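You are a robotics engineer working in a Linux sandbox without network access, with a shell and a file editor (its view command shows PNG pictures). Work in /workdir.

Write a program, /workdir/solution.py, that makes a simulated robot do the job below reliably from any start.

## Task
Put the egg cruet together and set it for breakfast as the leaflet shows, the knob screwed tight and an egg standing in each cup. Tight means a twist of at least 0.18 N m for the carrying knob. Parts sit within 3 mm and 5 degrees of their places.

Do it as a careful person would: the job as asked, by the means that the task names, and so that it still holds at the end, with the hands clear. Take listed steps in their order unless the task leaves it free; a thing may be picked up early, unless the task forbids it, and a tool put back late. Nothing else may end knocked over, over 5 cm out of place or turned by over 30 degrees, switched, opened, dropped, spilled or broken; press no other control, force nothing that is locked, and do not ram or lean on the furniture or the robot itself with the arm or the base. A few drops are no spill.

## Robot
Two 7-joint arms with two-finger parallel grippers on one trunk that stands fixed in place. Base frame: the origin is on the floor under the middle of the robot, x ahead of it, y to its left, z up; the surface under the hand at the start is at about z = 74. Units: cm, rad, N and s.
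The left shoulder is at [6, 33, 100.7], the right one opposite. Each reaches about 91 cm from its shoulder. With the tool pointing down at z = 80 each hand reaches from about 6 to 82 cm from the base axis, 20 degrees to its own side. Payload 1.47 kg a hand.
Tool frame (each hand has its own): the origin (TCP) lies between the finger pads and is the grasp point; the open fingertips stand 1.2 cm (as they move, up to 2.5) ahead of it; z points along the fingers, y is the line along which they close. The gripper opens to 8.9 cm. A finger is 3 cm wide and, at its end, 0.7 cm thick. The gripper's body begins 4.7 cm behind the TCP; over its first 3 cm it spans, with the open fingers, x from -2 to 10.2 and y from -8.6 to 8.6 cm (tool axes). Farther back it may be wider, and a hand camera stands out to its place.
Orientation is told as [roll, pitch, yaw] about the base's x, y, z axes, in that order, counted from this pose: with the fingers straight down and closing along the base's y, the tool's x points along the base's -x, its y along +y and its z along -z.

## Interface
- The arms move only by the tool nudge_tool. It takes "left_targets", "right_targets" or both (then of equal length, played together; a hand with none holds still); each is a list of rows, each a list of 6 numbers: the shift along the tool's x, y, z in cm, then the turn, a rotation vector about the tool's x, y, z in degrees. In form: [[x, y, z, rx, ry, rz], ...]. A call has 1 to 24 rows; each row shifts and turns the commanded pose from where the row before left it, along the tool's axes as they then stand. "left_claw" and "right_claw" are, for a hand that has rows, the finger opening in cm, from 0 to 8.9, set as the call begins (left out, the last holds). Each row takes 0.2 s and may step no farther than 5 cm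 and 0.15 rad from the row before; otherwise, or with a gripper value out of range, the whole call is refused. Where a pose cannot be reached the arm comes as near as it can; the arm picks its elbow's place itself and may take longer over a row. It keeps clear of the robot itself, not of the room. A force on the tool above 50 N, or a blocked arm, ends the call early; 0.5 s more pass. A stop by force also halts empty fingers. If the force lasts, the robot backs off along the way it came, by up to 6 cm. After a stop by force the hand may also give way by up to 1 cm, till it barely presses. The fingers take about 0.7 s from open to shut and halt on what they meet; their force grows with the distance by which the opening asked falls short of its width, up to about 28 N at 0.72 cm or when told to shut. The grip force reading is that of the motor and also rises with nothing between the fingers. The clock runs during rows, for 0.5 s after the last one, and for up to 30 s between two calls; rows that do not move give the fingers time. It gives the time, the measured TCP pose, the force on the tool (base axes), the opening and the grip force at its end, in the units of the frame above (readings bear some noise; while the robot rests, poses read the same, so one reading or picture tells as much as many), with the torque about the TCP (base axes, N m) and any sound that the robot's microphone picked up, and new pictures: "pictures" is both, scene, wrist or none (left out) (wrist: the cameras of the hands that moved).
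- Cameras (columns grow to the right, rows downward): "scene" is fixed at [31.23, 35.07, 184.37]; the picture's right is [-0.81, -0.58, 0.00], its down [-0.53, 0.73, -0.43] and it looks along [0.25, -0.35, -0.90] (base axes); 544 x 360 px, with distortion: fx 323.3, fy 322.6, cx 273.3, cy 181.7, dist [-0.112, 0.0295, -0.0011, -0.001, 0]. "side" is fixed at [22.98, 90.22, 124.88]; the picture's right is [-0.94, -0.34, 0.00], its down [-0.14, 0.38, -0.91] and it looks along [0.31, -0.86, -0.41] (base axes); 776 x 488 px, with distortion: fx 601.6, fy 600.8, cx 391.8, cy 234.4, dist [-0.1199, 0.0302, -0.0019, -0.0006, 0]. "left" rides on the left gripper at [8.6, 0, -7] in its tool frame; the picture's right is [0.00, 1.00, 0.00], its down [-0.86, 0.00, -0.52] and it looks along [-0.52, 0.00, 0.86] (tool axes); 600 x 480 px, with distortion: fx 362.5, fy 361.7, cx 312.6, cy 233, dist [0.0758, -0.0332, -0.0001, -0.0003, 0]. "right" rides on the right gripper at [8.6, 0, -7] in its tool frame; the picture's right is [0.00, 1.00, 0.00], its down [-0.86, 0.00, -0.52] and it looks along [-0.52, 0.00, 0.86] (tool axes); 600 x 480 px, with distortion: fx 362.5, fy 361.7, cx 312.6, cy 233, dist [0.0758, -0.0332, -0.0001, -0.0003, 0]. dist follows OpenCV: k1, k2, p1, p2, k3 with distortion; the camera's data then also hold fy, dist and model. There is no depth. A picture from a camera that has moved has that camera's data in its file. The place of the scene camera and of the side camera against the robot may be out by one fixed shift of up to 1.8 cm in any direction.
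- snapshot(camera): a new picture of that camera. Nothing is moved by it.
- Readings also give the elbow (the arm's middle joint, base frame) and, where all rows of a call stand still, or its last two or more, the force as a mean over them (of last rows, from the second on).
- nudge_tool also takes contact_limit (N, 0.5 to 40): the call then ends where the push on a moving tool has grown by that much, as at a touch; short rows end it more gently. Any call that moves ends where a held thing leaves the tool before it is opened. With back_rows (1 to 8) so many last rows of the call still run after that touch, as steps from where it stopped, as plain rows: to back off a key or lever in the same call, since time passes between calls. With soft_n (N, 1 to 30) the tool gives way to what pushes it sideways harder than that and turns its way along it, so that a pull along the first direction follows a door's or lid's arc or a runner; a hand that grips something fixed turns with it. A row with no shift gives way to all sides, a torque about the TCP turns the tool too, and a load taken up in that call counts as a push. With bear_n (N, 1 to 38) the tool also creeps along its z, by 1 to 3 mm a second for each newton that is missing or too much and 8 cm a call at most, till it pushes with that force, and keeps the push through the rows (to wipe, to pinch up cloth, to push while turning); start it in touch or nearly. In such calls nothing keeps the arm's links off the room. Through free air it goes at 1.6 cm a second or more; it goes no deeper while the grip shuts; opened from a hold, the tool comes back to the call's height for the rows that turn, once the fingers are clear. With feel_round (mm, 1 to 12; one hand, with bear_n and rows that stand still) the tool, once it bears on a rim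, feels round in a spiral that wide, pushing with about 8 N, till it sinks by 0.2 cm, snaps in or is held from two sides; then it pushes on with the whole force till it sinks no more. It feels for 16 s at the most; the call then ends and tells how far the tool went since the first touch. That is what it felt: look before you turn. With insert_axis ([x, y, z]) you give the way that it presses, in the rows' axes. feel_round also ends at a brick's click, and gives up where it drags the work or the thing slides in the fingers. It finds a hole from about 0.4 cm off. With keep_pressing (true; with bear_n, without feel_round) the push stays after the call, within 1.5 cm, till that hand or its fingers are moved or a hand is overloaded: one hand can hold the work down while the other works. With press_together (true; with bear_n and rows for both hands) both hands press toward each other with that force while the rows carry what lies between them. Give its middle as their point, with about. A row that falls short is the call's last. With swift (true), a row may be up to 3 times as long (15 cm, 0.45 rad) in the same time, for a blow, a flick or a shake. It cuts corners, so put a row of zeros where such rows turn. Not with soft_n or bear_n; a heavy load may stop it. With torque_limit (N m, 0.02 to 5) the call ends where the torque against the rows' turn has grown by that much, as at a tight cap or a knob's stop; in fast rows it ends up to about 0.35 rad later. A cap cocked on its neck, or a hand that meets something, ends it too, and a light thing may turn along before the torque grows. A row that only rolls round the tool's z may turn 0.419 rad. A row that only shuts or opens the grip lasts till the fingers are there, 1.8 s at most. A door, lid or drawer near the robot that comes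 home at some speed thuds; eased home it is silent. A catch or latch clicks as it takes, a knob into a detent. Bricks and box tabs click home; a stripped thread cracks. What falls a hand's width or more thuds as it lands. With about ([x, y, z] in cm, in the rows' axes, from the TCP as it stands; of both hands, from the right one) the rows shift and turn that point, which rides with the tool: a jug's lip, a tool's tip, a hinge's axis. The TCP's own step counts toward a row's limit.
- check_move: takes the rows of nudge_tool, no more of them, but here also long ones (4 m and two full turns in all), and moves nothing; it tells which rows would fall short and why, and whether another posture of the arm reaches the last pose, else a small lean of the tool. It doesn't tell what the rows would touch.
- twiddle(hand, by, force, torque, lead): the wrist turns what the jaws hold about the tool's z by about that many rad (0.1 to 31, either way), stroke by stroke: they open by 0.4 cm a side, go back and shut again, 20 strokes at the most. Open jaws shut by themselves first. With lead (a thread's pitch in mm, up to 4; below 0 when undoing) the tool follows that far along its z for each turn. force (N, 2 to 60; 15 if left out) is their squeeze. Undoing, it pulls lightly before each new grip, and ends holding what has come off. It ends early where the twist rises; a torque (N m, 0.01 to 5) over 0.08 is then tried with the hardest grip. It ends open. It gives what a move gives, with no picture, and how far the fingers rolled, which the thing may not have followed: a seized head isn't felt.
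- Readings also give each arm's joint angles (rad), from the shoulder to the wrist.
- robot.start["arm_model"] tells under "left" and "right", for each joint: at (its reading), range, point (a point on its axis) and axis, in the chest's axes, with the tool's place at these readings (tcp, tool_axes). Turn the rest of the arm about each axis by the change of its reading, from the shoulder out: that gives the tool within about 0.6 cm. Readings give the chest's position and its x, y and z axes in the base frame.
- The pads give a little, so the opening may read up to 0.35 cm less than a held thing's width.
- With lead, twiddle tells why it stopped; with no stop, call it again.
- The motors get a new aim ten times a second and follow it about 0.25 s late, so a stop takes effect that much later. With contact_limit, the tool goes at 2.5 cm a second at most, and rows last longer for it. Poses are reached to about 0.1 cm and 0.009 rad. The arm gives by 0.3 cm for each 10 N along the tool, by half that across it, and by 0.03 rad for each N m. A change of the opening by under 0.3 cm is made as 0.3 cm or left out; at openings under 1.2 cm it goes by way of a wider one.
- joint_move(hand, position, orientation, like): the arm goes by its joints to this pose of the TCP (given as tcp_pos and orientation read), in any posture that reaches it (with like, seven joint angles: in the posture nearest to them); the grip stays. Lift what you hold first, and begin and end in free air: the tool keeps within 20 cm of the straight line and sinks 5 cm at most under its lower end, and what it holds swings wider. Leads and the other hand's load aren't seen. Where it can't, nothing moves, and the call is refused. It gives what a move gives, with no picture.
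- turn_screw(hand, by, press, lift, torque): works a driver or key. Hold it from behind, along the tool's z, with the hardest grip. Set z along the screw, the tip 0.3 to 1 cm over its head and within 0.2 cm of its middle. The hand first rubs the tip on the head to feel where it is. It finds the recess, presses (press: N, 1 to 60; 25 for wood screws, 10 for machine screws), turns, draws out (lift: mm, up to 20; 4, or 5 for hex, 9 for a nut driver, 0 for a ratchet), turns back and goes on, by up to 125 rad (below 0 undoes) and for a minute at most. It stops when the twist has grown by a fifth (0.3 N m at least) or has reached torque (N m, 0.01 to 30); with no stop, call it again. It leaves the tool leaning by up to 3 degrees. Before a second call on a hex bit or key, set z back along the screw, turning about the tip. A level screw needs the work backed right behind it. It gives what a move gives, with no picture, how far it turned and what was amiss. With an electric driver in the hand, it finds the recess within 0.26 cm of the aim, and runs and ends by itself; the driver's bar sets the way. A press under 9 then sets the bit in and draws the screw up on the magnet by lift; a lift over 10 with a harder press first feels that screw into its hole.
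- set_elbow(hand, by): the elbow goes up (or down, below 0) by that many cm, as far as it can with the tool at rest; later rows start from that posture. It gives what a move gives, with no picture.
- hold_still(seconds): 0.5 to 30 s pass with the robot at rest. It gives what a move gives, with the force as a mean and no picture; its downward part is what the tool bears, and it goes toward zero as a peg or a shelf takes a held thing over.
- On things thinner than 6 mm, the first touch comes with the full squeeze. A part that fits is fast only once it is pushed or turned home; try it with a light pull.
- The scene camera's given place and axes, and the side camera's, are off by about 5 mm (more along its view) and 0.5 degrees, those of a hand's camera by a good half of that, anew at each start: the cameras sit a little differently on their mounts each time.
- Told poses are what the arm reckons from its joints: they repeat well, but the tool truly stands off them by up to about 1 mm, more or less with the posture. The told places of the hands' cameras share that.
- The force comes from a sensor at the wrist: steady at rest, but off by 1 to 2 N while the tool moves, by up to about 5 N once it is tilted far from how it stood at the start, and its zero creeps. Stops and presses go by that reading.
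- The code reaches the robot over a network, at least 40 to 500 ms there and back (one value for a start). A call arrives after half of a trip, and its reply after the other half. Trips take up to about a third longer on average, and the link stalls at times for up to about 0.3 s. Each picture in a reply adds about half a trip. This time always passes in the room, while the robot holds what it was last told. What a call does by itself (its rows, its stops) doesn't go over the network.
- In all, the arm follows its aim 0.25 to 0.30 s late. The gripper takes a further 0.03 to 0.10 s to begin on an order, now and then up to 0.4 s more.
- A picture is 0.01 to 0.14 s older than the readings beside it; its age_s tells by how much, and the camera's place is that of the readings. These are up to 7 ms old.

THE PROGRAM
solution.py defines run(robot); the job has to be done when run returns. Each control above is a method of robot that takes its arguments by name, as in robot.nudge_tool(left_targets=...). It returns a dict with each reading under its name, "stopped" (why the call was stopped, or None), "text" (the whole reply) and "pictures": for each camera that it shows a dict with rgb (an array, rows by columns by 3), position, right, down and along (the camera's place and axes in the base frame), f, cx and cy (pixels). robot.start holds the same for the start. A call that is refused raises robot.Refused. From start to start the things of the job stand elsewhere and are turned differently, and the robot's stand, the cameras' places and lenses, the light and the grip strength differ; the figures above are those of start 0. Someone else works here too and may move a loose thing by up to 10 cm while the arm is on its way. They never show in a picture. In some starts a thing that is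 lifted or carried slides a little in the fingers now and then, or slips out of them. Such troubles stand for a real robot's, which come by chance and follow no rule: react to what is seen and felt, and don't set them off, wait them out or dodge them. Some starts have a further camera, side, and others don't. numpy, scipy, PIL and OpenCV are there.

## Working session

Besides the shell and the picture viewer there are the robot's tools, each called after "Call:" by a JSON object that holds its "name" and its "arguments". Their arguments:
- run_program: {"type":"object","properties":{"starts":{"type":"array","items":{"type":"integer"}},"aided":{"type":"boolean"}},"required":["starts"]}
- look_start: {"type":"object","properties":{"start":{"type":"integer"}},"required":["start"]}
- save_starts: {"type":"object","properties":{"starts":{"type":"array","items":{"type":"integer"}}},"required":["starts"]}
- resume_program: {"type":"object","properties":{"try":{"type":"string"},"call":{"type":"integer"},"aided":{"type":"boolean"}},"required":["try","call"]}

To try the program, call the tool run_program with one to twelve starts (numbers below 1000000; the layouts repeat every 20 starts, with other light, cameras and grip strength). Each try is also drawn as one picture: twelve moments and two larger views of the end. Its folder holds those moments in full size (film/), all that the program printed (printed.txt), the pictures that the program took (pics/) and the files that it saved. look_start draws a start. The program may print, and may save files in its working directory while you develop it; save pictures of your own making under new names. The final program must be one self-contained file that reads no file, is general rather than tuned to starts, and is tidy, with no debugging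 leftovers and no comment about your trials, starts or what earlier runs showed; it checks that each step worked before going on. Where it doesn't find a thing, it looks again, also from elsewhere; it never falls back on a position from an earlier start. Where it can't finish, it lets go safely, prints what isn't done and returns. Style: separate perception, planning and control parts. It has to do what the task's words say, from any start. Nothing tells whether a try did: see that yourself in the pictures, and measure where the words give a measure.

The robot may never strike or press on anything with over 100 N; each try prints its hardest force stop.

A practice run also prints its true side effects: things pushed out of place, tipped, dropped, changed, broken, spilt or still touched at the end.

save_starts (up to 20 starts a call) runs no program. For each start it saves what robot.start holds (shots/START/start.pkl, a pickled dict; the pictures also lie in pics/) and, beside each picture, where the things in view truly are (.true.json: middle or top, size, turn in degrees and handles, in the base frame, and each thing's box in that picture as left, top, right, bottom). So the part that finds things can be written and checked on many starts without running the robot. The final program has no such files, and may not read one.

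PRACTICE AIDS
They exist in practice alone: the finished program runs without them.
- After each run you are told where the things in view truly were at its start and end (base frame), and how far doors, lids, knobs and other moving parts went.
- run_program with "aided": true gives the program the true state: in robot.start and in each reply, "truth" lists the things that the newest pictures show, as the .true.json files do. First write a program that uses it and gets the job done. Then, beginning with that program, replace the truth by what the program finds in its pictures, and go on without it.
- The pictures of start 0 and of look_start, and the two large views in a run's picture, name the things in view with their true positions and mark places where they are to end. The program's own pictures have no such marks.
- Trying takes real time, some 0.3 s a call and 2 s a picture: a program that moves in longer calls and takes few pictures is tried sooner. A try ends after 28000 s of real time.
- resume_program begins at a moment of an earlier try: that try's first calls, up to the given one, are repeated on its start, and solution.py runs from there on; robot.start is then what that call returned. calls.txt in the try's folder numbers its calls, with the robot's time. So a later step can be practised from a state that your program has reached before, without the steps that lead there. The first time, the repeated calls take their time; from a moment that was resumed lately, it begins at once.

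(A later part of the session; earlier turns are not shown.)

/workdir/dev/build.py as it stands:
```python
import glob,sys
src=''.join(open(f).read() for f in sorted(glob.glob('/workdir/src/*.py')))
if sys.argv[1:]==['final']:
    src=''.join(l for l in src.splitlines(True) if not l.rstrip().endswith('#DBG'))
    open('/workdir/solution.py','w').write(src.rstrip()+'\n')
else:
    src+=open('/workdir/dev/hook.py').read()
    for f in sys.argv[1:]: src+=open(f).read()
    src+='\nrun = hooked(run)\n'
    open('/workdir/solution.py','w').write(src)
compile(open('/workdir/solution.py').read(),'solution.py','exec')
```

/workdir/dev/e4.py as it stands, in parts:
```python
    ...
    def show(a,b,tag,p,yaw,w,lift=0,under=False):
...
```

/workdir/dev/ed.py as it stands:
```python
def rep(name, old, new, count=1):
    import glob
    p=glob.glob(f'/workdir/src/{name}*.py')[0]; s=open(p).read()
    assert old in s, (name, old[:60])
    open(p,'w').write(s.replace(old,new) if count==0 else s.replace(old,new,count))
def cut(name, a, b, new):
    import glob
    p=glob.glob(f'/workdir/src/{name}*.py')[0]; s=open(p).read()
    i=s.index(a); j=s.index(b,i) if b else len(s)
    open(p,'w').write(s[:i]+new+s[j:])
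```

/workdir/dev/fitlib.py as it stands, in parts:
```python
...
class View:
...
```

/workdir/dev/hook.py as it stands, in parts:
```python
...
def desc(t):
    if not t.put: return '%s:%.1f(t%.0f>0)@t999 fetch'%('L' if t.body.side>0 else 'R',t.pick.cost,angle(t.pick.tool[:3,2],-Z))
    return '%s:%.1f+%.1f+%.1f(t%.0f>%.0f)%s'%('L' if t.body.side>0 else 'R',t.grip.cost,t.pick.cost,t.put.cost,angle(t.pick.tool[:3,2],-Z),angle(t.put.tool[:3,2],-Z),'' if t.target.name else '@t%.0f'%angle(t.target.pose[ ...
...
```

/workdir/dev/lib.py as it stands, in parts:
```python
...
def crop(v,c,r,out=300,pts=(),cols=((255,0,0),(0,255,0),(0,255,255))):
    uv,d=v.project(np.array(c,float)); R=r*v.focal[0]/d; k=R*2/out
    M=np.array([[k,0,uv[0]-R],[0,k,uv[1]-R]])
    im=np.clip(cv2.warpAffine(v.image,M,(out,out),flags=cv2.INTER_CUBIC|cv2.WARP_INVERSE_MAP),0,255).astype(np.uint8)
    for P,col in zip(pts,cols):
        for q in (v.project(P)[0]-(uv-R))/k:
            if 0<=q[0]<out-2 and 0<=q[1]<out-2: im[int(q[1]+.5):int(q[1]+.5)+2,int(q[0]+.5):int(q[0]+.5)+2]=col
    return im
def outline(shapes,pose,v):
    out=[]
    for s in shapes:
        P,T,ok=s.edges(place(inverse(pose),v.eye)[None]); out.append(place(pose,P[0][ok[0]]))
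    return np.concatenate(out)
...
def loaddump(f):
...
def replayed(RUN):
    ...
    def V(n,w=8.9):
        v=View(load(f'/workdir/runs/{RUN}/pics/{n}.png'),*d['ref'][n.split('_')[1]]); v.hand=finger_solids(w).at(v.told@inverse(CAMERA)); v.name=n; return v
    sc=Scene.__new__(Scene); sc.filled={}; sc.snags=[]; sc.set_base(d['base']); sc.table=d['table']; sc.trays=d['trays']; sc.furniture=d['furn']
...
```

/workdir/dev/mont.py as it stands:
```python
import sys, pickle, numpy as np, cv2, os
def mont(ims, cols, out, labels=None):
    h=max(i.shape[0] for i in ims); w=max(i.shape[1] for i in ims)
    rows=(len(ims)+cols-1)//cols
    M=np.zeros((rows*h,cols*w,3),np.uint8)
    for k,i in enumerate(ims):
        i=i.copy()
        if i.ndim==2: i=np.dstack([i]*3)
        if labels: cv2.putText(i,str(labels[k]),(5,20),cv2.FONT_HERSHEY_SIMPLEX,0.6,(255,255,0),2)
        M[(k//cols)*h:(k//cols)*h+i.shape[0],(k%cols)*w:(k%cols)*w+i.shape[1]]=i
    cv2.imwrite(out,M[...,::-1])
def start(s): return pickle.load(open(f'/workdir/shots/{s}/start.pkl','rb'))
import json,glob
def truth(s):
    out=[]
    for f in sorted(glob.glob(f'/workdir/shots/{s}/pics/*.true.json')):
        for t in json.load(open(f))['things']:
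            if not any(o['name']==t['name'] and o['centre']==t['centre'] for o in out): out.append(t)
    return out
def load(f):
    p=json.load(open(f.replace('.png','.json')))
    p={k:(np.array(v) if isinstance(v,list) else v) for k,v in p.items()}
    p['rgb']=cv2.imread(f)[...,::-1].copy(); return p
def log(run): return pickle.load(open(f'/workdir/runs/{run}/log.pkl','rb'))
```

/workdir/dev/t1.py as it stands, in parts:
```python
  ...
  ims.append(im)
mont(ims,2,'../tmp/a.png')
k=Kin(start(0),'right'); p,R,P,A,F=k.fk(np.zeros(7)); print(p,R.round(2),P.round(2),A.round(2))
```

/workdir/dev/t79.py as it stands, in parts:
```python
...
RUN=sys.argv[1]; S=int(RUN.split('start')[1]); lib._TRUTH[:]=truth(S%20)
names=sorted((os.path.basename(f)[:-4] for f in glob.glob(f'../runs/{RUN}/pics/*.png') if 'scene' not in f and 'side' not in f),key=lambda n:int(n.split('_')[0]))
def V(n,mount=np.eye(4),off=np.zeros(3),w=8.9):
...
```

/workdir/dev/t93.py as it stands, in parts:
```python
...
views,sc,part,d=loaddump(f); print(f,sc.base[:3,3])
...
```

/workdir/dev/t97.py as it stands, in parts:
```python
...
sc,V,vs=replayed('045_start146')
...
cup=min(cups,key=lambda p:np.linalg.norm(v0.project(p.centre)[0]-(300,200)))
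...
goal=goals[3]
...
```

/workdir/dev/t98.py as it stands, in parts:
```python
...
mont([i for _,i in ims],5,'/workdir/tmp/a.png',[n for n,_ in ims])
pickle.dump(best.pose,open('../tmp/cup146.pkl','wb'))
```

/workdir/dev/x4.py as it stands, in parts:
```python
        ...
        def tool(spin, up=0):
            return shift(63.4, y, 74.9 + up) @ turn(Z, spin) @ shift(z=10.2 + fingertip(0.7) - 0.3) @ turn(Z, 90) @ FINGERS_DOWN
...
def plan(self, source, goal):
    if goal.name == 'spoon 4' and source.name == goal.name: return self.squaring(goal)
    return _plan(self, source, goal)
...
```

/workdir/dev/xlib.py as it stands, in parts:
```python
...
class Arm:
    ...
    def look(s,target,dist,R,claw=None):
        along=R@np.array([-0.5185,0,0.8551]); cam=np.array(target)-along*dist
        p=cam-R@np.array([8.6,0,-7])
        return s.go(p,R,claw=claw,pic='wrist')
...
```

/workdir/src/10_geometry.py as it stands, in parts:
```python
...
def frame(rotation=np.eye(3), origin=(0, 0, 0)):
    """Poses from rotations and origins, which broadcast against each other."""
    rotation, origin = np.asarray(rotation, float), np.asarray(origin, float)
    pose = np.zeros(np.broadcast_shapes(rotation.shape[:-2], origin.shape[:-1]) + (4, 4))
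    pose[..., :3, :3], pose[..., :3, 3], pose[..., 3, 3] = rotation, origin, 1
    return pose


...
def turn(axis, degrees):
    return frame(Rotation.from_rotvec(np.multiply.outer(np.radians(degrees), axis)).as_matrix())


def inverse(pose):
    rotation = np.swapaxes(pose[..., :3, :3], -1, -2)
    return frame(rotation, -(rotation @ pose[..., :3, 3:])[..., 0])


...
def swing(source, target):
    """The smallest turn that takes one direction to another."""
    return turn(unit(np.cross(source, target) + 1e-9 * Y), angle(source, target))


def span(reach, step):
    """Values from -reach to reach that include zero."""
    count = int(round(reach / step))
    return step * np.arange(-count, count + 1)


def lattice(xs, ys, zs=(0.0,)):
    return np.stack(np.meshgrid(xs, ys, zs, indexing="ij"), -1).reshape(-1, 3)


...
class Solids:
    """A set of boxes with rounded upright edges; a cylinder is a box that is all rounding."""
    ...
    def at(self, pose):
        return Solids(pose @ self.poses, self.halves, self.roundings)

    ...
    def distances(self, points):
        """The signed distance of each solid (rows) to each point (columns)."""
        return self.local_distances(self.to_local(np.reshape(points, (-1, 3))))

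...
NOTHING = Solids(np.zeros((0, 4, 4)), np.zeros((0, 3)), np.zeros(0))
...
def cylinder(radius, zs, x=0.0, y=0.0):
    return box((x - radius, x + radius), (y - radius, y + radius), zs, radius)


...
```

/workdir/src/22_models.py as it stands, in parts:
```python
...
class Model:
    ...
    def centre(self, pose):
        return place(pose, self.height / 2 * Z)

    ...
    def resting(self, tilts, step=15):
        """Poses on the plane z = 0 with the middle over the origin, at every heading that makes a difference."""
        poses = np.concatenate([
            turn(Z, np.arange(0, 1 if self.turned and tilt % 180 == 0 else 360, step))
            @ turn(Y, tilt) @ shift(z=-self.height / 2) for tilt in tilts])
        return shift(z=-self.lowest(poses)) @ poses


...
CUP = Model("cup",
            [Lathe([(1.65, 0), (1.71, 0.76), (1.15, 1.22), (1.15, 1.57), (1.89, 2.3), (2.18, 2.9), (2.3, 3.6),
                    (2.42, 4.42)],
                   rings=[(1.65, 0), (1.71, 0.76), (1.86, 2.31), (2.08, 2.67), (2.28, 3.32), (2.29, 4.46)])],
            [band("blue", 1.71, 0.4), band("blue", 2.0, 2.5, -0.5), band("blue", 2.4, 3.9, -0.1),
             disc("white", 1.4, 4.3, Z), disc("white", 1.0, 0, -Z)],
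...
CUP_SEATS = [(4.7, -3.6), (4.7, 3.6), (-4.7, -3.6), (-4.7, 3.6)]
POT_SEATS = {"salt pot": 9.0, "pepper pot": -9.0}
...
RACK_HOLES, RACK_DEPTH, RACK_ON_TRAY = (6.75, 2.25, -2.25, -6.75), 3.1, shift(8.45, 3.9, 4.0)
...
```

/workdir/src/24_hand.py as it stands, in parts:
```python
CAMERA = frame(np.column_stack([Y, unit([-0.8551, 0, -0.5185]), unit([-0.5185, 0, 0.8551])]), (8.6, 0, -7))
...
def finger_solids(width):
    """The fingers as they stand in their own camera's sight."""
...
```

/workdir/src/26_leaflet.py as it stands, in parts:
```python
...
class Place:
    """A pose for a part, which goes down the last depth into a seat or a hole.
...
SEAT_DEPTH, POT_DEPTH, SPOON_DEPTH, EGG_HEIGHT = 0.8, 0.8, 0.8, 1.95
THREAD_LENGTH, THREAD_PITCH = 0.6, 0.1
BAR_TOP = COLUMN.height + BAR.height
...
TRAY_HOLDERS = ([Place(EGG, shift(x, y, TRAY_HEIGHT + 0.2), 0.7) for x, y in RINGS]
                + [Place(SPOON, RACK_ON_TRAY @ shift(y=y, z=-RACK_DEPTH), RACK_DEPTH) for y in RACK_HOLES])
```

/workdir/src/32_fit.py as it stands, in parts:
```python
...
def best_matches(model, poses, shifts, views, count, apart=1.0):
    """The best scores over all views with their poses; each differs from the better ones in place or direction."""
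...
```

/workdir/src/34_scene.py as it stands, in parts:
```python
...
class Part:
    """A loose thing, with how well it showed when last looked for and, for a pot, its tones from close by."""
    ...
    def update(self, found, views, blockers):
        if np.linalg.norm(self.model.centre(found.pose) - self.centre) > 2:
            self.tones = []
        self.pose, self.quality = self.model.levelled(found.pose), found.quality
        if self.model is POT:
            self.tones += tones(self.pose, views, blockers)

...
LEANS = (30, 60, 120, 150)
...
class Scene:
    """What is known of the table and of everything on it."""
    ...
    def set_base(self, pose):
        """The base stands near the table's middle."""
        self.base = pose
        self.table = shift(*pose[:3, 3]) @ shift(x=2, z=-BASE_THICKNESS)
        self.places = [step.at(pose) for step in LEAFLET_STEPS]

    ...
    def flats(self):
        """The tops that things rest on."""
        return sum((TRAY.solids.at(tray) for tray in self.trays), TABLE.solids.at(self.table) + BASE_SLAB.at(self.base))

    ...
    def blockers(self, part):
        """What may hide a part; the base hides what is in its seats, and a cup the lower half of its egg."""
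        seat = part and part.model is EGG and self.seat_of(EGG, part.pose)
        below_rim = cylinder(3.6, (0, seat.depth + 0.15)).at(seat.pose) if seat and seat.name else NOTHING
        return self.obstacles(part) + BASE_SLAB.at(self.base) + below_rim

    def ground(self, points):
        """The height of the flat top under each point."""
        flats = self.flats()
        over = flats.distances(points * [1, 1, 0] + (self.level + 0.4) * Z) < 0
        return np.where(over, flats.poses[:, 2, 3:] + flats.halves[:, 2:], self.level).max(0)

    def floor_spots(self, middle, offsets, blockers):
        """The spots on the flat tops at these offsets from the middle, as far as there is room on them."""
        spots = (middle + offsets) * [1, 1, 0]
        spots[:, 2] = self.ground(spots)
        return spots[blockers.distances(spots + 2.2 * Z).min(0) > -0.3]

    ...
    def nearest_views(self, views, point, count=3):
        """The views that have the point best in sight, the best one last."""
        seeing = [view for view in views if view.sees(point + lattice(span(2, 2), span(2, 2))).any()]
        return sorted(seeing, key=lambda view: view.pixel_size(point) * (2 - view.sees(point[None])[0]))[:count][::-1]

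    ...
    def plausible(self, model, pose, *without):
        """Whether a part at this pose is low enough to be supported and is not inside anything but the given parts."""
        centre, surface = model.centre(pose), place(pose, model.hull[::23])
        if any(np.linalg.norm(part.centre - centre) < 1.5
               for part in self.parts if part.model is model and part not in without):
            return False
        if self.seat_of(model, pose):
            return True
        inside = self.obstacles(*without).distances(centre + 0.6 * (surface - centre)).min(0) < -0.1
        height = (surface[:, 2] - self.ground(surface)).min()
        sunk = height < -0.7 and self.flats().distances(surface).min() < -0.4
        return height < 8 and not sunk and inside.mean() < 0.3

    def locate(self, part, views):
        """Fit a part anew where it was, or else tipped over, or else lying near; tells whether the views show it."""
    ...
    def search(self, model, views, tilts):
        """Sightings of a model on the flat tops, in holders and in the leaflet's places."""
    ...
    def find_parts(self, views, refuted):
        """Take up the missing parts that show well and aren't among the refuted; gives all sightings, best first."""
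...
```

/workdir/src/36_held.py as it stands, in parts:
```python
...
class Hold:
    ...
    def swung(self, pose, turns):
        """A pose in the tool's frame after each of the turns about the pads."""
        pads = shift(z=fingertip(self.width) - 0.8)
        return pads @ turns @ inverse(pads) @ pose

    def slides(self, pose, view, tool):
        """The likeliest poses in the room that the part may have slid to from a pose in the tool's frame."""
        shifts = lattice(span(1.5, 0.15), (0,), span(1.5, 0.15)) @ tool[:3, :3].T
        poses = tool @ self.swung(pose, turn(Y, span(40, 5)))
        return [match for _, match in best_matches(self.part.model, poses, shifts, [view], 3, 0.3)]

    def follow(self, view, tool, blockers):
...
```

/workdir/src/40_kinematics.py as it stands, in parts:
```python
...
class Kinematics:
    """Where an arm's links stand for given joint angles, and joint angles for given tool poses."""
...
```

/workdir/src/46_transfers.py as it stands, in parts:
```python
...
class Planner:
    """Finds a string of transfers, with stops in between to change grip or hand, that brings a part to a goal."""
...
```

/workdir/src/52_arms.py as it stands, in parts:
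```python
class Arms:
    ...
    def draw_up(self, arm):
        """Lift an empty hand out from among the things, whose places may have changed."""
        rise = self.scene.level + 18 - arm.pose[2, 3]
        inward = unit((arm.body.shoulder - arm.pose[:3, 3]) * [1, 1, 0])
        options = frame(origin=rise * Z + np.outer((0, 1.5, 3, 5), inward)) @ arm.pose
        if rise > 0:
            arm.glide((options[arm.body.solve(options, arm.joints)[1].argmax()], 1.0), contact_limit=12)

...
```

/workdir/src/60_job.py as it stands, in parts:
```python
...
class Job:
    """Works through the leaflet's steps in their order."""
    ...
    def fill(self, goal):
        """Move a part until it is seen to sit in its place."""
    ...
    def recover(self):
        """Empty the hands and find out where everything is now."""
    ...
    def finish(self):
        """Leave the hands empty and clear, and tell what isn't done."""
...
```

```bash
cd /workdir/dev; cat > e65.py <<'E'
from ed import *
rep('36','''        """The likeliest poses in the room that the part may have slid to from a pose in the tool's frame."""
        shifts = lattice(span(1.5, 0.15), (0,), span(1.5, 0.15)) @ tool[:3, :3].T
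        poses = tool @ self.swung(pose, turn(Y, span(40, 5)))
        return [match for _, match in best_matches(self.part.model, poses, shifts, [view], 3, 0.3)]
''','''        """Poses in the room that the part may have slid to from a pose in the tool's frame.

        They are the best matches of all and, since a slide seldom turns it much, the best ones for each small swing.
        """
        shifts = lattice(span(1.5, 0.15), (0,), span(1.5, 0.15)) @ tool[:3, :3].T
        searches = [(span(40, 5), 3)] + [([small], 2) for small in span(10, 5)]
        return [match for swings, count in searches for _, match in
                best_matches(self.part.model, tool @ self.swung(pose, turn(Y, swings)), shifts, [view], count, 0.3)]
''')
rep('26','''THREAD_LENGTH, THREAD_PITCH =''','''SEAT_HOLLOWS = sum([cylinder(1.75, (-SEAT_DEPTH, 0), x, y) for x, y in CUP_SEATS]
                   + [cylinder(1.5, (-POT_DEPTH, 0), 0, y) for y in POT_SEATS.values()], NOTHING)
THREAD_LENGTH, THREAD_PITCH =''')
rep('34','''        height = (surface[:, 2] - self.ground(surface)).min()
        sunk = height < -0.7 and self.flats().distances(surface).min() < -0.4
        return height < 8 and not sunk and inside.mean() < 0.3
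''','''        heights = surface[:, 2] - self.ground(surface)
        in_hollow = SEAT_HOLLOWS.at(self.base).distances(surface).min(0) < 0.3
        sunk = (heights[~in_hollow] < -0.7).any() and self.flats().distances(surface).min() < -0.4
        return heights.min() < 8 and not sunk and inside.mean() < 0.3
''')
E
python e65.py && python t97.py && time OMP_NUM_THREADS=1 timeout 550 python t100.py 80
```

```text
locate cup [57.43 44.9  76.98] t0 h-142 q 0.78 0.99 2.0 ERR [ 0.03 -0.1  -0.12] truth tilt 0
held 4.80 [-0.005 -0.004 -0.001] q 0.71 0.67 1.0 ERR [ 0.01 -0.04 -0.12] truth tilt 0
[[-1.     0.    -0.004 -0.   ]
 [-0.     1.     0.002 -0.009]
 [ 0.004  0.002 -1.     5.93 ]
 [ 0.     0.     0.     1.   ]] tilt 0.23582005591675598
follow cup [ 0.087  0.087 -0.799  0.013  0.006 -0.798] [-1.057  0.962  0.007] q 0.76 1.00 still 0.16 was 0.82 SLID
base [0.014 0.055] 0.17 q 0.88 0.21
drift base [0.01  0.055 0.   ] q 0.89 0.21
[[-1.    -0.    -0.02   0.086]
 [ 0.     1.    -0.016  0.078]
 [ 0.02  -0.016 -1.     5.131]
 [ 0.     0.     0.     1.   ]] [58.82 11.16 82.88] t1 h112 tool tilt 0.42657832315908506 [58.803 11.118 77.105]
follow cup [ 0.     0.006 -0.     0.002  0.003 -0.   ] [-0.038 -0.017  0.001] q 0.79 1.00 still 0.79 was 0.76 
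base [0.214 0.045] 1.15 q 0.79 0.14
drift base [ 0.037  0.053 -0.   ] q 0.91 0.12
[[-1.    -0.    -0.02   0.086]
 [ 0.     1.    -0.016  0.078]
 [ 0.02  -0.016 -1.     5.131]
 [ 0.     0.     0.     1.   ]] [59.7  11.07 83.36] t23 h-177 tool tilt 22.358646179116594 [58.835 11.124 77.105]
tipped [58.77 11.14 77.11] t0 h-170 0.09 [57.44 11.06 77.34] t65 h-177 0.72
locate cup [57.44 11.06 77.34] t65 h-177 q 0.78 0.89 2.0 ERR [ -7.36 -15.74   0.24] truth tilt 0
True
[57.34 11.09 77.02] t51 h-176 0.512218300976951 0.6254901960784314 1.9298245614035088 False None
-1.3452624295720312 -0.849478573945768 [63.506  7.482 75.705]
039_start146/d351_aim.pkl egg was 0.00 | True [0.8 2.3 2.3] 0.91 | True [0.9 0.1 0.1] 0.93
028_start504/d821_aim.pkl spoon was 0.80 | True [0. 0. 0.] 0.80 | True [1.5 2.4 2.4] 0.79
028_start503/d1777_aim.pkl spoon was 0.72 | True [0. 0. 0.] 0.72 | True [1. 4. 4.] 0.74
028_start503/d1924_aim.pkl spoon was 0.75 | True [0.1 2.1 2.1] 0.64 | True [0.5 7.8 7.8] 0.74
028_start503/d2208_aim.pkl spoon was 0.68 | True [0. 0. 0.] 0.68 | True [1.6 1.6 1.6] 0.77
028_start502/d427_aim.pkl pot was 0.49 | True [0.3 1.3 1.3] 0.60 | True [0.4 2.4 2.4] 0.62
028_start502/d1114_aim.pkl spoon was 0.76 | True [0.  1.2 1.2] 0.72 | True [0.8 1.4 1.4] 0.85
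028_start501/d1021_aim.pkl spoon was 0.84 | True [ 0.2 23.8 23.8] 0.73 | True [ 0.7 13.1 13.1] 0.81
027_start117/d759_aim.pkl spoon was 0.69 | True [0. 0. 0.] 0.69 | True [1.8 4.2 4.2] 0.81
027_start116/d701_aim.pkl spoon was 0.67 | True [0. 0. 0.] 0.67 | True [1.5 7.7 7.7] 0.84
027_start116/d764_aim.pkl spoon was 0.67 | True [0. 0. 0.] 0.67 | True [ 1.2 10.4 10.4] 0.88
027_start113/d412_aim.pkl egg was 0.92 | True [0.3 2.  2. ] 0.83 | True [0.4 1.  1. ] 0.84
027_start111/d575_aim.pkl spoon was 0.78 | True [0. 0. 0.] 0.78 | True [1.5 1.4 1.4] 0.79
027_start103/d1026_aim.pkl spoon was 0.62 | True [0. 0. 0.] 0.62 | True [1.9 4.2 4.2] 0.80
026_start106/d709_aim.pkl spoon was 0.63 | True [0. 0. 0.] 0.63 | True [0.4 1.  1. ] 0.75
026_start101/d569_aim.pkl spoon was 0.68 | True [0. 0. 0.] 0.68 | True [1.3 2.6 2.6] 0.76
025_start84/d568_aim.pkl spoon was 0.62 | True [0. 0. 0.] 0.62 | True [2.  2.1 2.1] 0.77
024_start97/d513_aim.pkl pot was 0.43 | True [0.1 4.4 4.4] 0.60 | True [0.2 7.9 7.9] 0.67
024_start96/d474_aim.pkl egg was 0.94 | True [0.6 1.  1. ] 0.89 | True [0.5 1.1 1.1] 0.89
024_start83/d604_aim.pkl pot was 0.69 | True [1.6 0.9 0.9] 0.65 | True [1.7 2.2 2.2] 0.68
023_start64/d702_aim.pkl spoon was 0.62 | True [0. 0. 0.] 0.62 | True [1.2 0.4 0.5] 0.71
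023_start64/d735_aim.pkl spoon was 0.62 | True [0. 0. 0.] 0.62 | True [1.6 2.5 2.5] 0.78
023_start63/d831_aim.pkl cup was 0.94 | True [1.9 3.5 3.5] 0.94 | True [1.8 2.8 2.8] 0.98
023_start63/d892_aim.pkl egg was 0.82 | True [0. 0. 0.] 0.82 | True [0.2 4.2 4.2] 0.87
023_start63/d999_aim.pkl pot was 0.71 | True [1.4 0.2 0.2] 0.80 | True [1.5 0.3 0.3] 0.81
023_start63/d1167_aim.pkl spoon was 0.67 | True [0. 0. 0.] 0.67 | True [1.4 0.7 0.7] 0.76
023_start63/d1231_aim.pkl spoon was 0.67 | True [0. 0. 0.] 0.67 | True [1.7 2.7 2.7] 0.73
022_start62/d583_aim.pkl spoon was 0.58 | True [0. 0. 0.] 0.58 | True [0.5 4.3 4.3] 0.89
019_start7/d600_aim.pkl spoon was 0.65 | True [0. 0. 0.] 0.65 | True [0.4 2.  2. ] 0.69
019_start16/d719_aim.pkl egg was 0.46 | True [ 0.1 11.1 11.1] 0.49 | True [0.4 4.3 4.3] 0.51
019_start16/d767_aim.pkl egg was 0.77 | True [0.6 2.9 2.9] 0.90 | True [0.5 0.8 0.8] 0.91
019_start16/d1254_aim.pkl spoon was 0.74 | True [0. 0. 0.] 0.74 | True [0.7 1.4 1.4] 0.81
018_start6/d703_aim.pkl spoon was 0.56 | True [0. 0. 0.] 0.56 | True [0.9 2.1 2.1] 0.77
018_start4/d705_aim.pkl spoon was 0.59 | True [0. 0. 0.] 0.59 | True [ 1.3 10.1 10.1] 0.72
018_start3/d796_aim.pkl spoon was 0.63 | True [0. 0. 0.] 0.63 | True [2.1 0.7 0.7] 0.77
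018_start3/d863_aim.pkl spoon was 0.67 | True [0. 0. 0.] 0.67 | True [1.3 3.6 3.6] 0.73
018_start1/d725_aim.pkl spoon was 0.62 | True [0. 0. 0.] 0.62 | True [2.  0.4 0.4] 0.76
017_start0/d470_aim.pkl egg was 0.64 | True [0.3 5.1 5.1] 0.67 | True [0.2 5.9 5.9] 0.71
1542
real	4m10.194s
user	7m53.594s
sys	0m17.576s
```

```bash
cd /workdir/dev; cat > e66.py <<'E'
from ed import *
rep('36','''        They are the best matches of all and, since a slide seldom turns it much, the best ones for each small swing.
''','''        A cup mirrors the colours round it, which misleads the matching; so each small swing of it is tried as well.
''')
rep('36','''[([small], 2) for small in span(10, 5)]''','''[([small], 2) for small in span(10, 5) if self.part.model is CUP]''')
E
python e66.py; cat > t101.py <<'E'
from t97 import *
import os,time
cup.pose=goal.pose.copy()
sc.locate(cup,[V('372_left'),V('378_left')])
st=start(6); L,R=Kinematics(st,'left'),Kinematics(st,'right'); L.other,R.other=R,L
pl=Planner(sc,[L,R],cup); t=time.time(); print([desc(t) for t in pl.plan(Place(CUP,cup.pose),goal)],time.time()-t)
# search from scratch
names=sorted((os.path.basename(f)[:-4] for f in glob.glob('../runs/045_start146/pics/*.png') if 'scene' not in f and 'side' not in f),key=lambda n:int(n.split('_')[0]))
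names=[n for n in names if 384<=int(n.split('_')[0])<=444 and n[:3] not in('408','412','440','444')]
sc.parts.remove(cup); t=time.time()
print([(show(p.model,p.pose),round(p.quality,2)) for p in sc.find_parts([V(n) for n in names],[])],time.time()-t)
E
python t101.py; cat t93.py
```

```text
tipped [58.77 11.14 77.11] t0 h-170 0.09 [57.44 11.06 77.34] t65 h-177 0.72
locate cup [57.44 11.06 77.34] t65 h-177 q 0.78 0.89 2.0 ERR [ -7.36 -15.74   0.24] truth tilt 0
['R:0.4+0.3+1.1(t20>45)'] 0.5272331237792969
found cup [57.43 11.04 77.3 ] t65 h-177 q 0.66 ERR [ -7.37 -15.76   0.2 ] truth tilt 0
[('[57.43 11.04 77.3 ] t65 h-177', np.float64(0.66)), ('[57.43 11.03 77.3 ] t65 h-177', np.float64(0.64)), ('[ 99.42 -29.78  75.59] t78 h144', np.float64(0.31)), ('[95.9  33.5  75.91] t84 h-147', np.float64(0.29))] 5.018010139465332
from lib import *
import sys
st=start(6); bodies=[Kinematics(st,h) for h in ('left','right')]; bodies[0].other,bodies[1].other=bodies[::-1]
f=sorted(glob.glob('../runs/*start106/d*_inspect.pkl')+glob.glob('../runs/*start66/d*_inspect.pkl'))[-1]
views,sc,part,d=loaddump(f); print(f,sc.base[:3,3])
def full():
    sc.filled={g:Part(g.model,g.pose.copy()) for g in sc.places}; sc.parts=list(sc.filled.values())
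G={g.name:g for g in sc.places}
def pl(part,goal):
    seat=sc.seat_of(part.model,part.pose); return Planner(sc,bodies,part).plan(Place(part.model,part.pose,seat.depth,seat.name),goal)
if __name__=='__main__':
  for name,other in (('spoon 2',None),('spoon 2','spoon 4'),('spoon 4',None)):
    for spin in (0,15,28,45,65,90):
        full(); g=G[name]; p=sc.filled.pop(g); p.pose=p.pose@turn(Z,spin)
        if other: sc.parts.remove(sc.filled.pop(G[other]))
        t=time.time(); plan=pl(p,g); print(name,'without',other,spin,[desc(t) for t in plan],'%.1fs'%(time.time()-t))
```

```bash
cd /workdir/dev; cat > x6.py <<'E'
def run(robot):
    st = dict(robot.start); pics = dict(robot.snapshot(camera='left')['pictures']); pics.update(robot.snapshot(camera='right')['pictures'])
    st['pictures'] = pics; robot.start = st
    job = Job(robot); sc = job.scene; job.handler.knob_tight = True
    d = pickle.load(open('/workdir/runs/040_start146/calib.pkl', 'rb'))
    sc.set_base(d['base']); sc.base_seen = True; job.arms.busy = job.arms.left
    job.arms.draw_up(job.arms.left)
    sc.table = d['table']; sc.trays = d['trays']; sc.furniture = Solids(*d['furn'])
    sc.holders = [h.at(sc.trays[-1]) for h in TRAY_HOLDERS]; sc.rack = sc.trays[-1] @ RACK_ON_TRAY
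    for a in job.arms: a.mount, a.offset = d['ref'][a.hand]; a.look()
    job.lookout.surveyed = True
    sc.filled = {g: Part(g.model, g.pose.copy(), 0.7) for g in sc.places[:6]}; sc.parts = list(sc.filled.values())
    job.recover()
    for g in sc.places[6:8]: job.fill(g)
    job.finish()
E
cat x4.py | head -20; python build.py x6.py
```

```text
def run(robot):
    arm = Arm(robot, 'right')
    def spoons():
        sp = sorted([t for t in _TRUTH if t['name'] == 'egg spoon'], key=lambda t: t['centre'][1])
        return [(t['centre'], t['yaw'], t['tilt']) for t in sp]
    arm.glide((shift(z=-1.3) @ arm.pose, 0.2), contact_limit=4)
    arm.glide((shift(-0.3, 1.0) @ arm.pose, 0.1), contact_limit=9)
    arm.set_opening(1.6); arm.glide((shift(z=7) @ arm.pose, 1.0))
    for y, spin in ():
        def tool(spin, up=0):
            return shift(63.4, y, 74.9 + up) @ turn(Z, spin) @ shift(z=10.2 + fingertip(0.7) - 0.3) @ turn(Z, 90) @ FINGERS_DOWN
        arm.glide((tool(0, 6), 1.0)); arm.set_opening(2.5)
        arm.glide((tool(0), 0.4), contact_limit=5); arm.set_opening(0)
        arm.glide((tool(0, 1.9), 0.4), (tool(spin, 1.9), 0.4)); arm.glide((tool(spin, 0.6), 0.1), contact_limit=2)
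        arm.set_opening(1.4); arm.glide((shift(z=5) @ arm.pose, 1.0))
    arm.glide((shift(-15, -27, 12) @ arm.pose, 2.0)); arm.set_opening(8.9); arm.glide((frame(FINGERS_DOWN[:3, :3], arm.pose[:3, 3]), 2.0))
    st = dict(robot.start); r = robot.snapshot(camera='left'); pics = dict(r['pictures']); r = robot.snapshot(camera='right'); pics.update(r['pictures'])
    st.update(robot.hold_still(seconds=0.5)); st['pictures'] = pics; robot.start = st; robot.snapshot(camera='scene')
    dbg('SPOONS', spoons())
    job = Job(robot); sc = job.scene; job.handler.knob_tight = True; job.lookout.surveyed = True
```

Call:
{"name": "resume_program", "arguments": {"try": "045_start146", "call": 327}}

```text
start 146: the program ran to its end; ended at 942 s after 101 calls; force stops 0; side effects: none; picture: runs/046_start146/film.png
truly, at the start (base frame, cm): wooden column middle [48.9, 28.4, 75.2], turned -91.0 degrees; spoon bar middle [77.0, 40.5, 75.4], turned 37.0 degrees; egg cup middle [57.4, 45.0, 77.1], turned -90.0 degrees; boiled egg middle [49.3, -21.6, 76.8], turned 2.0 degrees; egg cup middle [64.8, 26.8, 77.1], turned -170.0 degrees; boiled egg middle [49.4, -5.4, 76.8], turned 118.0 degrees; egg cup middle [65.9, 45.0, 77.1], turned -90.0 degrees; boiled egg middle [63.8, -16.3, 77.7], turned 153.0 degrees; egg cup middle [65.9, 36.5, 77.1], turned -90.0 degrees; boiled egg middle [71.8, -20.2, 77.5], turned -97.0 degrees; egg spoon middle [75.7, -9.4, 80.7], turned -92.0 degrees; egg spoon middle [75.6, -13.9, 80.7], turned -92.0 degrees; egg spoon middle [75.4, -18.4, 80.7], turned -92.0 degrees; egg spoon middle [75.2, -22.9, 80.7], turned -92.0 degrees; salt pot middle [64.7, -29.2, 77.7], turned -16.0 degrees; pepper pot middle [75.5, -31.9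, 77.7], turned -137.0 degrees
truly, at the end (base frame, cm): wooden column middle [63.4, 7.6, 78.1], turned -54.0 degrees; spoon bar middle [63.4, 7.5, 81.1], turned 91.0 degrees; egg cup middle [57.3, 11.1, 77.3], turned -94.0 degrees; boiled egg middle [49.3, -21.6, 76.8], turned 2.0 degrees; egg cup middle [58.7, 3.9, 77.1], turned 31.0 degrees; boiled egg middle [49.4, -5.4, 76.8], turned 118.0 degrees; egg cup middle [68.2, 11.2, 77.1], turned -90.0 degrees; boiled egg middle [63.8, -16.3, 77.7], turned 153.0 degrees; egg cup middle [68.2, 4.0, 77.1], turned -102.0 degrees; boiled egg middle [71.8, -20.2, 77.5], turned -97.0 degrees; egg spoon middle [75.7, -9.4, 80.7], turned -92.0 degrees; egg spoon middle [75.6, -13.9, 80.7], turned -92.0 degrees; egg spoon middle [75.4, -18.4, 80.7], turned -92.0 degrees; egg spoon middle [75.2, -22.9, 80.7], turned -92.0 degrees; salt pot middle [64.7, -29.2, 77.7], turned -16.0 degrees; pepper pot middle [75.5, -31.9, 77.7], turned -137.0 degrees
CRASH or g in sc.places[6:8]: job.fill(g)
                             ~~~~~~~~^^^
  File "solution.py", line 2525, in fill
    part = self.choose(goal)
  File "solution.py", line 2511, in choose
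    raise Trouble(f"there is no {goal.model.name} to be seen")
<run_path>.Trouble: there is no cup to be seen
```

```bash
cd /workdir; cut -c1-200 runs/046_start146/log.txt | head -80; ls runs/046_start146 runs/046_start146/pics | tr '\n' ' '
```

```text
[6 760 1] LOOK AGAIN
[50 830 2] no route right [-0.01  0.26  0.05  2.03  0.49  0.3  -0.53] [ 0.14  1.18 -1.35  1.49  1.78  2.24 -2.06] [ 60.57 -48.74  90.18]
[50 830 2] tour there is no clear way
[58 844 2] tour a pose is out of reach
[77 878 3] base [0.   0.03] 0.11 q 0.75 2.41
[77 878 3] confirm cup 0.68 [0.1  3.29 3.29]
[77 878 3] confirm cup 0.79 [0.14 1.08 1.08]
[77 878 3] confirm cup 0.72 [0.07 0.93 0.93]
[77 878 3] gone []
[77 878 5] found spoon [ 75.51 -18.34  80.72] t1 h-157 q 0.77 ERR [0.11 0.06 0.02] truth tilt 0
[77 878 5] found spoon [ 75.64 -13.85  80.7 ] t1 h-152 q 0.77 ERR [ 0.04  0.05 -0.  ] truth tilt 0
[77 878 5] found spoon [ 75.33 -22.85  80.7 ] t1 h-138 q 0.76 ERR [0.13 0.05 0.  ] truth tilt 0
[77 878 5] found spoon [75.82 -9.36 80.74] t2 h-165 q 0.74 ERR [0.12 0.04 0.04] truth tilt 0
[77 878 7] found egg [ 63.88 -16.36  77.65] t1 h-155 q 0.97 ERR [ 0.08 -0.06 -0.05] truth tilt 0
[77 878 7] found egg [49.53 -5.39 76.89] t2 h98 q 0.90 ERR [0.13 0.01 0.09] truth tilt 0
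[77 878 7] found egg [ 49.43 -21.63  76.9 ] t1 h116 q 0.90 ERR [ 0.13 -0.03  0.1 ] truth tilt 0
[77 878 7] found egg [ 71.95 -20.18  77.45] t38 h-21 q 0.88 ERR [ 0.15  0.02 -0.05] truth tilt 37
[77 878 14] found pot [ 64.78 -29.19  77.6 ] t0 h-63 q 0.65 ERR [ 0.08  0.01 -0.1 ] truth tilt 0
[77 878 14] found pot [ 75.76 -31.97  77.6 ] t0 h124 q 0.54 ERR [ 0.26 -0.07 -0.1 ] truth tilt 0
[85 913 24] locate pot [ 75.77 -31.92  77.6 ] t0 h143 q 0.60 1.00 2.0 ERR [ 0.27 -0.02 -0.1 ] truth tilt 0
[85 913 24] gone []
[91 922 25] tipped [ 99.74 -29.67  75.44] t81 h150 0.03 [ 99.92 -29.7   75.95] t73 h124 0.05
[91 922 26] near [100.01 -28.8   76.62] t57 h-180 0.18
[91 922 26] locate cup [ 99.74 -29.67  75.44] t81 h150 q 0.06 0.43 2.0 ERR [ 34.94 -56.47  -1.66] truth tilt 0
[101 942 27] tipped [104.87  34.58  75.4 ] t64 h-147 0.11 [103.92  34.13  76.15] t33 h-129 0.08
[101 942 28] near [102.98  34.6   76.85] t12 h55 0.14
[101 942 28] locate cup [104.87  34.58  75.4 ] t64 h-147 q 0.18 0.47 0.7 ERR [38.97 -1.92 -1.7 ] truth tilt 0
[101 942 28] Traceback (most recent call last):
  File "solution.py", line 2668, in run
    try: main(Spy(robot))
         ~~~~^^^^^^^^^^^^
  File "solution.py", line 2686, in run
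    for g in sc.places[6:8]: job.fill(g)
                             ~~~~~~~~^^^
  File "solution.py", line 2525, in fill
    part = self.choose(goal)
  File "solution.py", line 2511, in choose
    raise Trouble(f"there is no {goal.model.name} to be seen")
<run_path>.Trouble: there is no cup to be seen

[101 942 28] end maxrss MB 408
runs/046_start146: calls.txt d085_inspect.pkl d091_inspect.pkl d101_inspect.pkl film film.png log.txt pics printed.txt solution.py  runs/046_start146/pics: 373_left.json 373_left.png 374_left.json 374_left.png 375_right.json 375_right.png 377_left.json 377_left.png 378_right.json 378_right.png 384_left.json 384_left.png 388_left.json 388_left.png 390_left.json 390_left.png 393_left.json 393_left.png 399_left.json 399_left.png 401_left.json 401_left.png 404_left.json 404_left.png 409_left.json 409_left.png 415_left.json 415_left.png 419_left.json 419_left.png 422_right.json 422_right.png 425_right.json 425_right.png 428_right.json 428_right.png 433_right.json 433_right.png 439_right.json 439_right.png 444_right.json 444_right.png 449_right.json 449_right.png 453_right.json 453_right.png 457_right.json 457_right.png 462_right.json 462_right.png 464_right.json 464_right.png 468_right.json 468_right.png 473_left.json 473_left.png 478_left.json 478_left.png 
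```

```bash
cd /workdir/dev; cat > t102.py <<'E'
from lib import *
import os,time,lib
def setup(RUN,lo,hi,skip=()):
    d=pickle.load(open('/workdir/runs/040_start146/calib.pkl','rb'))
    views,sc,part,_=loaddump('../runs/046_start146/d091_inspect.pkl')
    names=sorted((os.path.basename(f)[:-4] for f in glob.glob(f'../runs/{RUN}/pics/*.png') if 'scene' not in f and 'side' not in f),key=lambda n:int(n.split('_')[0]))
    def V(n,w=8.9):
        v=View(load(f'/workdir/runs/{RUN}/pics/{n}.png'),*d['ref'][n.split('_')[1]]); v.hand=finger_solids(w).at(v.told@inverse(CAMERA)); v.name=n; return v
    return sc,[V(n) for n in names if lo<=int(n.split('_')[0])<=hi and int(n.split('_')[0]) not in skip]
TRUE=pickle.load(open('../tmp/cup146.pkl','rb'))
if __name__=='__main__':
    sc,views=setup('046_start146',384,449,(415,419))
    near=sc.nearest_views(views,CUP.centre(TRUE),4); print([v.name for v in near])
    f=sc.settle(CUP,TRUE,near,sc.blockers(None)); print(show(CUP,f.pose),f.quality,sc.plausible(CUP,f.pose))
    st=Scene.settle
    def settle(self,m,pose,*a,**k):
        f=st(self,m,pose,*a,**k)
        if np.linalg.norm(m.centre(pose)-sc.base[:3,3])<14: print('   ',show(m,pose),'->',show(m,f.pose),'%.2f'%f.quality)
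        return f
    Scene.settle=settle
    for tilts in (CUP.rests,LEANS): print([(show(CUP,p.pose),round(p.quality,2)) for p in sc.search(CUP,views,tilts)])
    for t in (30,45,60,65,70,79):
        print(t,[(round(s,2),show(CUP,p)) for s,p in best_matches(CUP,CUP.resting((t,),15),sc.floor_spots(CUP.centre(TRUE),lattice(span(3.6,.4),span(3.6,.4)),sc.blockers(None)),near[1:],2)])
    mont([crop(v,CUP.centre(TRUE),6,500,[outline(CUP.shapes,TRUE,v)]) for v in near],4,'../tmp/a.png',[v.name for v in near])
E
python t102.py
```

```text
['439_right', '404_left', '409_left', '393_left']
[57.44 11.05 77.29] t65 h-177 0.6884976781815288 True
    [58.51  3.61 77.91] t0 h0 -> [58.81  3.9  77.11] t0 h-157 0.78
    [68.11 11.61 77.91] t0 h0 -> [68.25 11.06 77.11] t0 h79 0.81
    [68.11  3.61 77.91] t0 h0 -> [68.34  3.94 77.1 ] t0 h6 0.69
    [58.51  4.01 77.91] t0 h0 -> [58.81  3.9  77.11] t0 h-157 0.78
    [68.49  3.94 77.11] t0 h-102 -> [68.35  3.94 77.11] t0 h-13 0.69
    [68.38 10.96 77.12] t0 h-102 -> [68.25 11.06 77.11] t0 h79 0.81
    [58.91  4.   77.1 ] t0 h-102 -> [58.81  3.9  77.11] t0 h-157 0.78
    [59.51 10.57 77.11] t0 h-102 -> [59.52 10.85 76.77] t15 h-56 0.15
[('[ 99.4  -29.85  75.43] t79 h145', np.float64(0.33))]
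    [59.31  3.61 78.44] t30 h165 -> [59.15  3.83 77.28] t16 h172 0.60
    [58.91  4.41 78.44] t30 h-165 -> [59.28  3.93 77.38] t20 h-179 0.60
    [68.91  4.41 78.44] t30 h-135 -> [68.74  4.59 77.62] t26 h-120 0.34
    [69.31  3.61 78.44] t30 h180 -> [69.02  4.26 76.94] t22 h-162 0.64
    [68.49  3.94 77.11] t0 h-102 -> [68.35  3.94 77.11] t0 h-13 0.69
    [68.38 10.96 77.12] t0 h-102 -> [68.25 11.06 77.11] t0 h79 0.81
    [58.91  4.   77.1 ] t0 h-102 -> [58.81  3.9  77.11] t0 h-157 0.78
    [59.51 10.57 77.11] t0 h-102 -> [59.52 10.85 76.77] t15 h-56 0.15
[]
30 [(np.float64(0.31), '[55.44 10.66 76.77] t30 h150'), (np.float64(0.28), '[55.84 11.06 78.44] t30 h150')]
45 [(np.float64(0.3), '[57.44 11.06 78.43] t45 h-165'), (np.float64(0.29), '[56.24 11.06 78.43] t45 h165')]
60 [(np.float64(0.33), '[57.44 11.46 78.23] t60 h180'), (np.float64(0.28), '[56.64 10.66 78.23] t60 h165')]
65 [(np.float64(0.34), '[57.44 11.46 78.13] t65 h180'), (np.float64(0.25), '[56.64 10.66 78.13] t65 h165')]
70 [(np.float64(0.36), '[57.44 11.46 78.01] t70 h180'), (np.float64(0.26), '[57.44 10.26 78.01] t70 h165')]
79 [(np.float64(0.31), '[57.84 11.06 77.74] t79 h180'), (np.float64(0.21), '[57.04 10.26 77.74] t79 h150')]
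```

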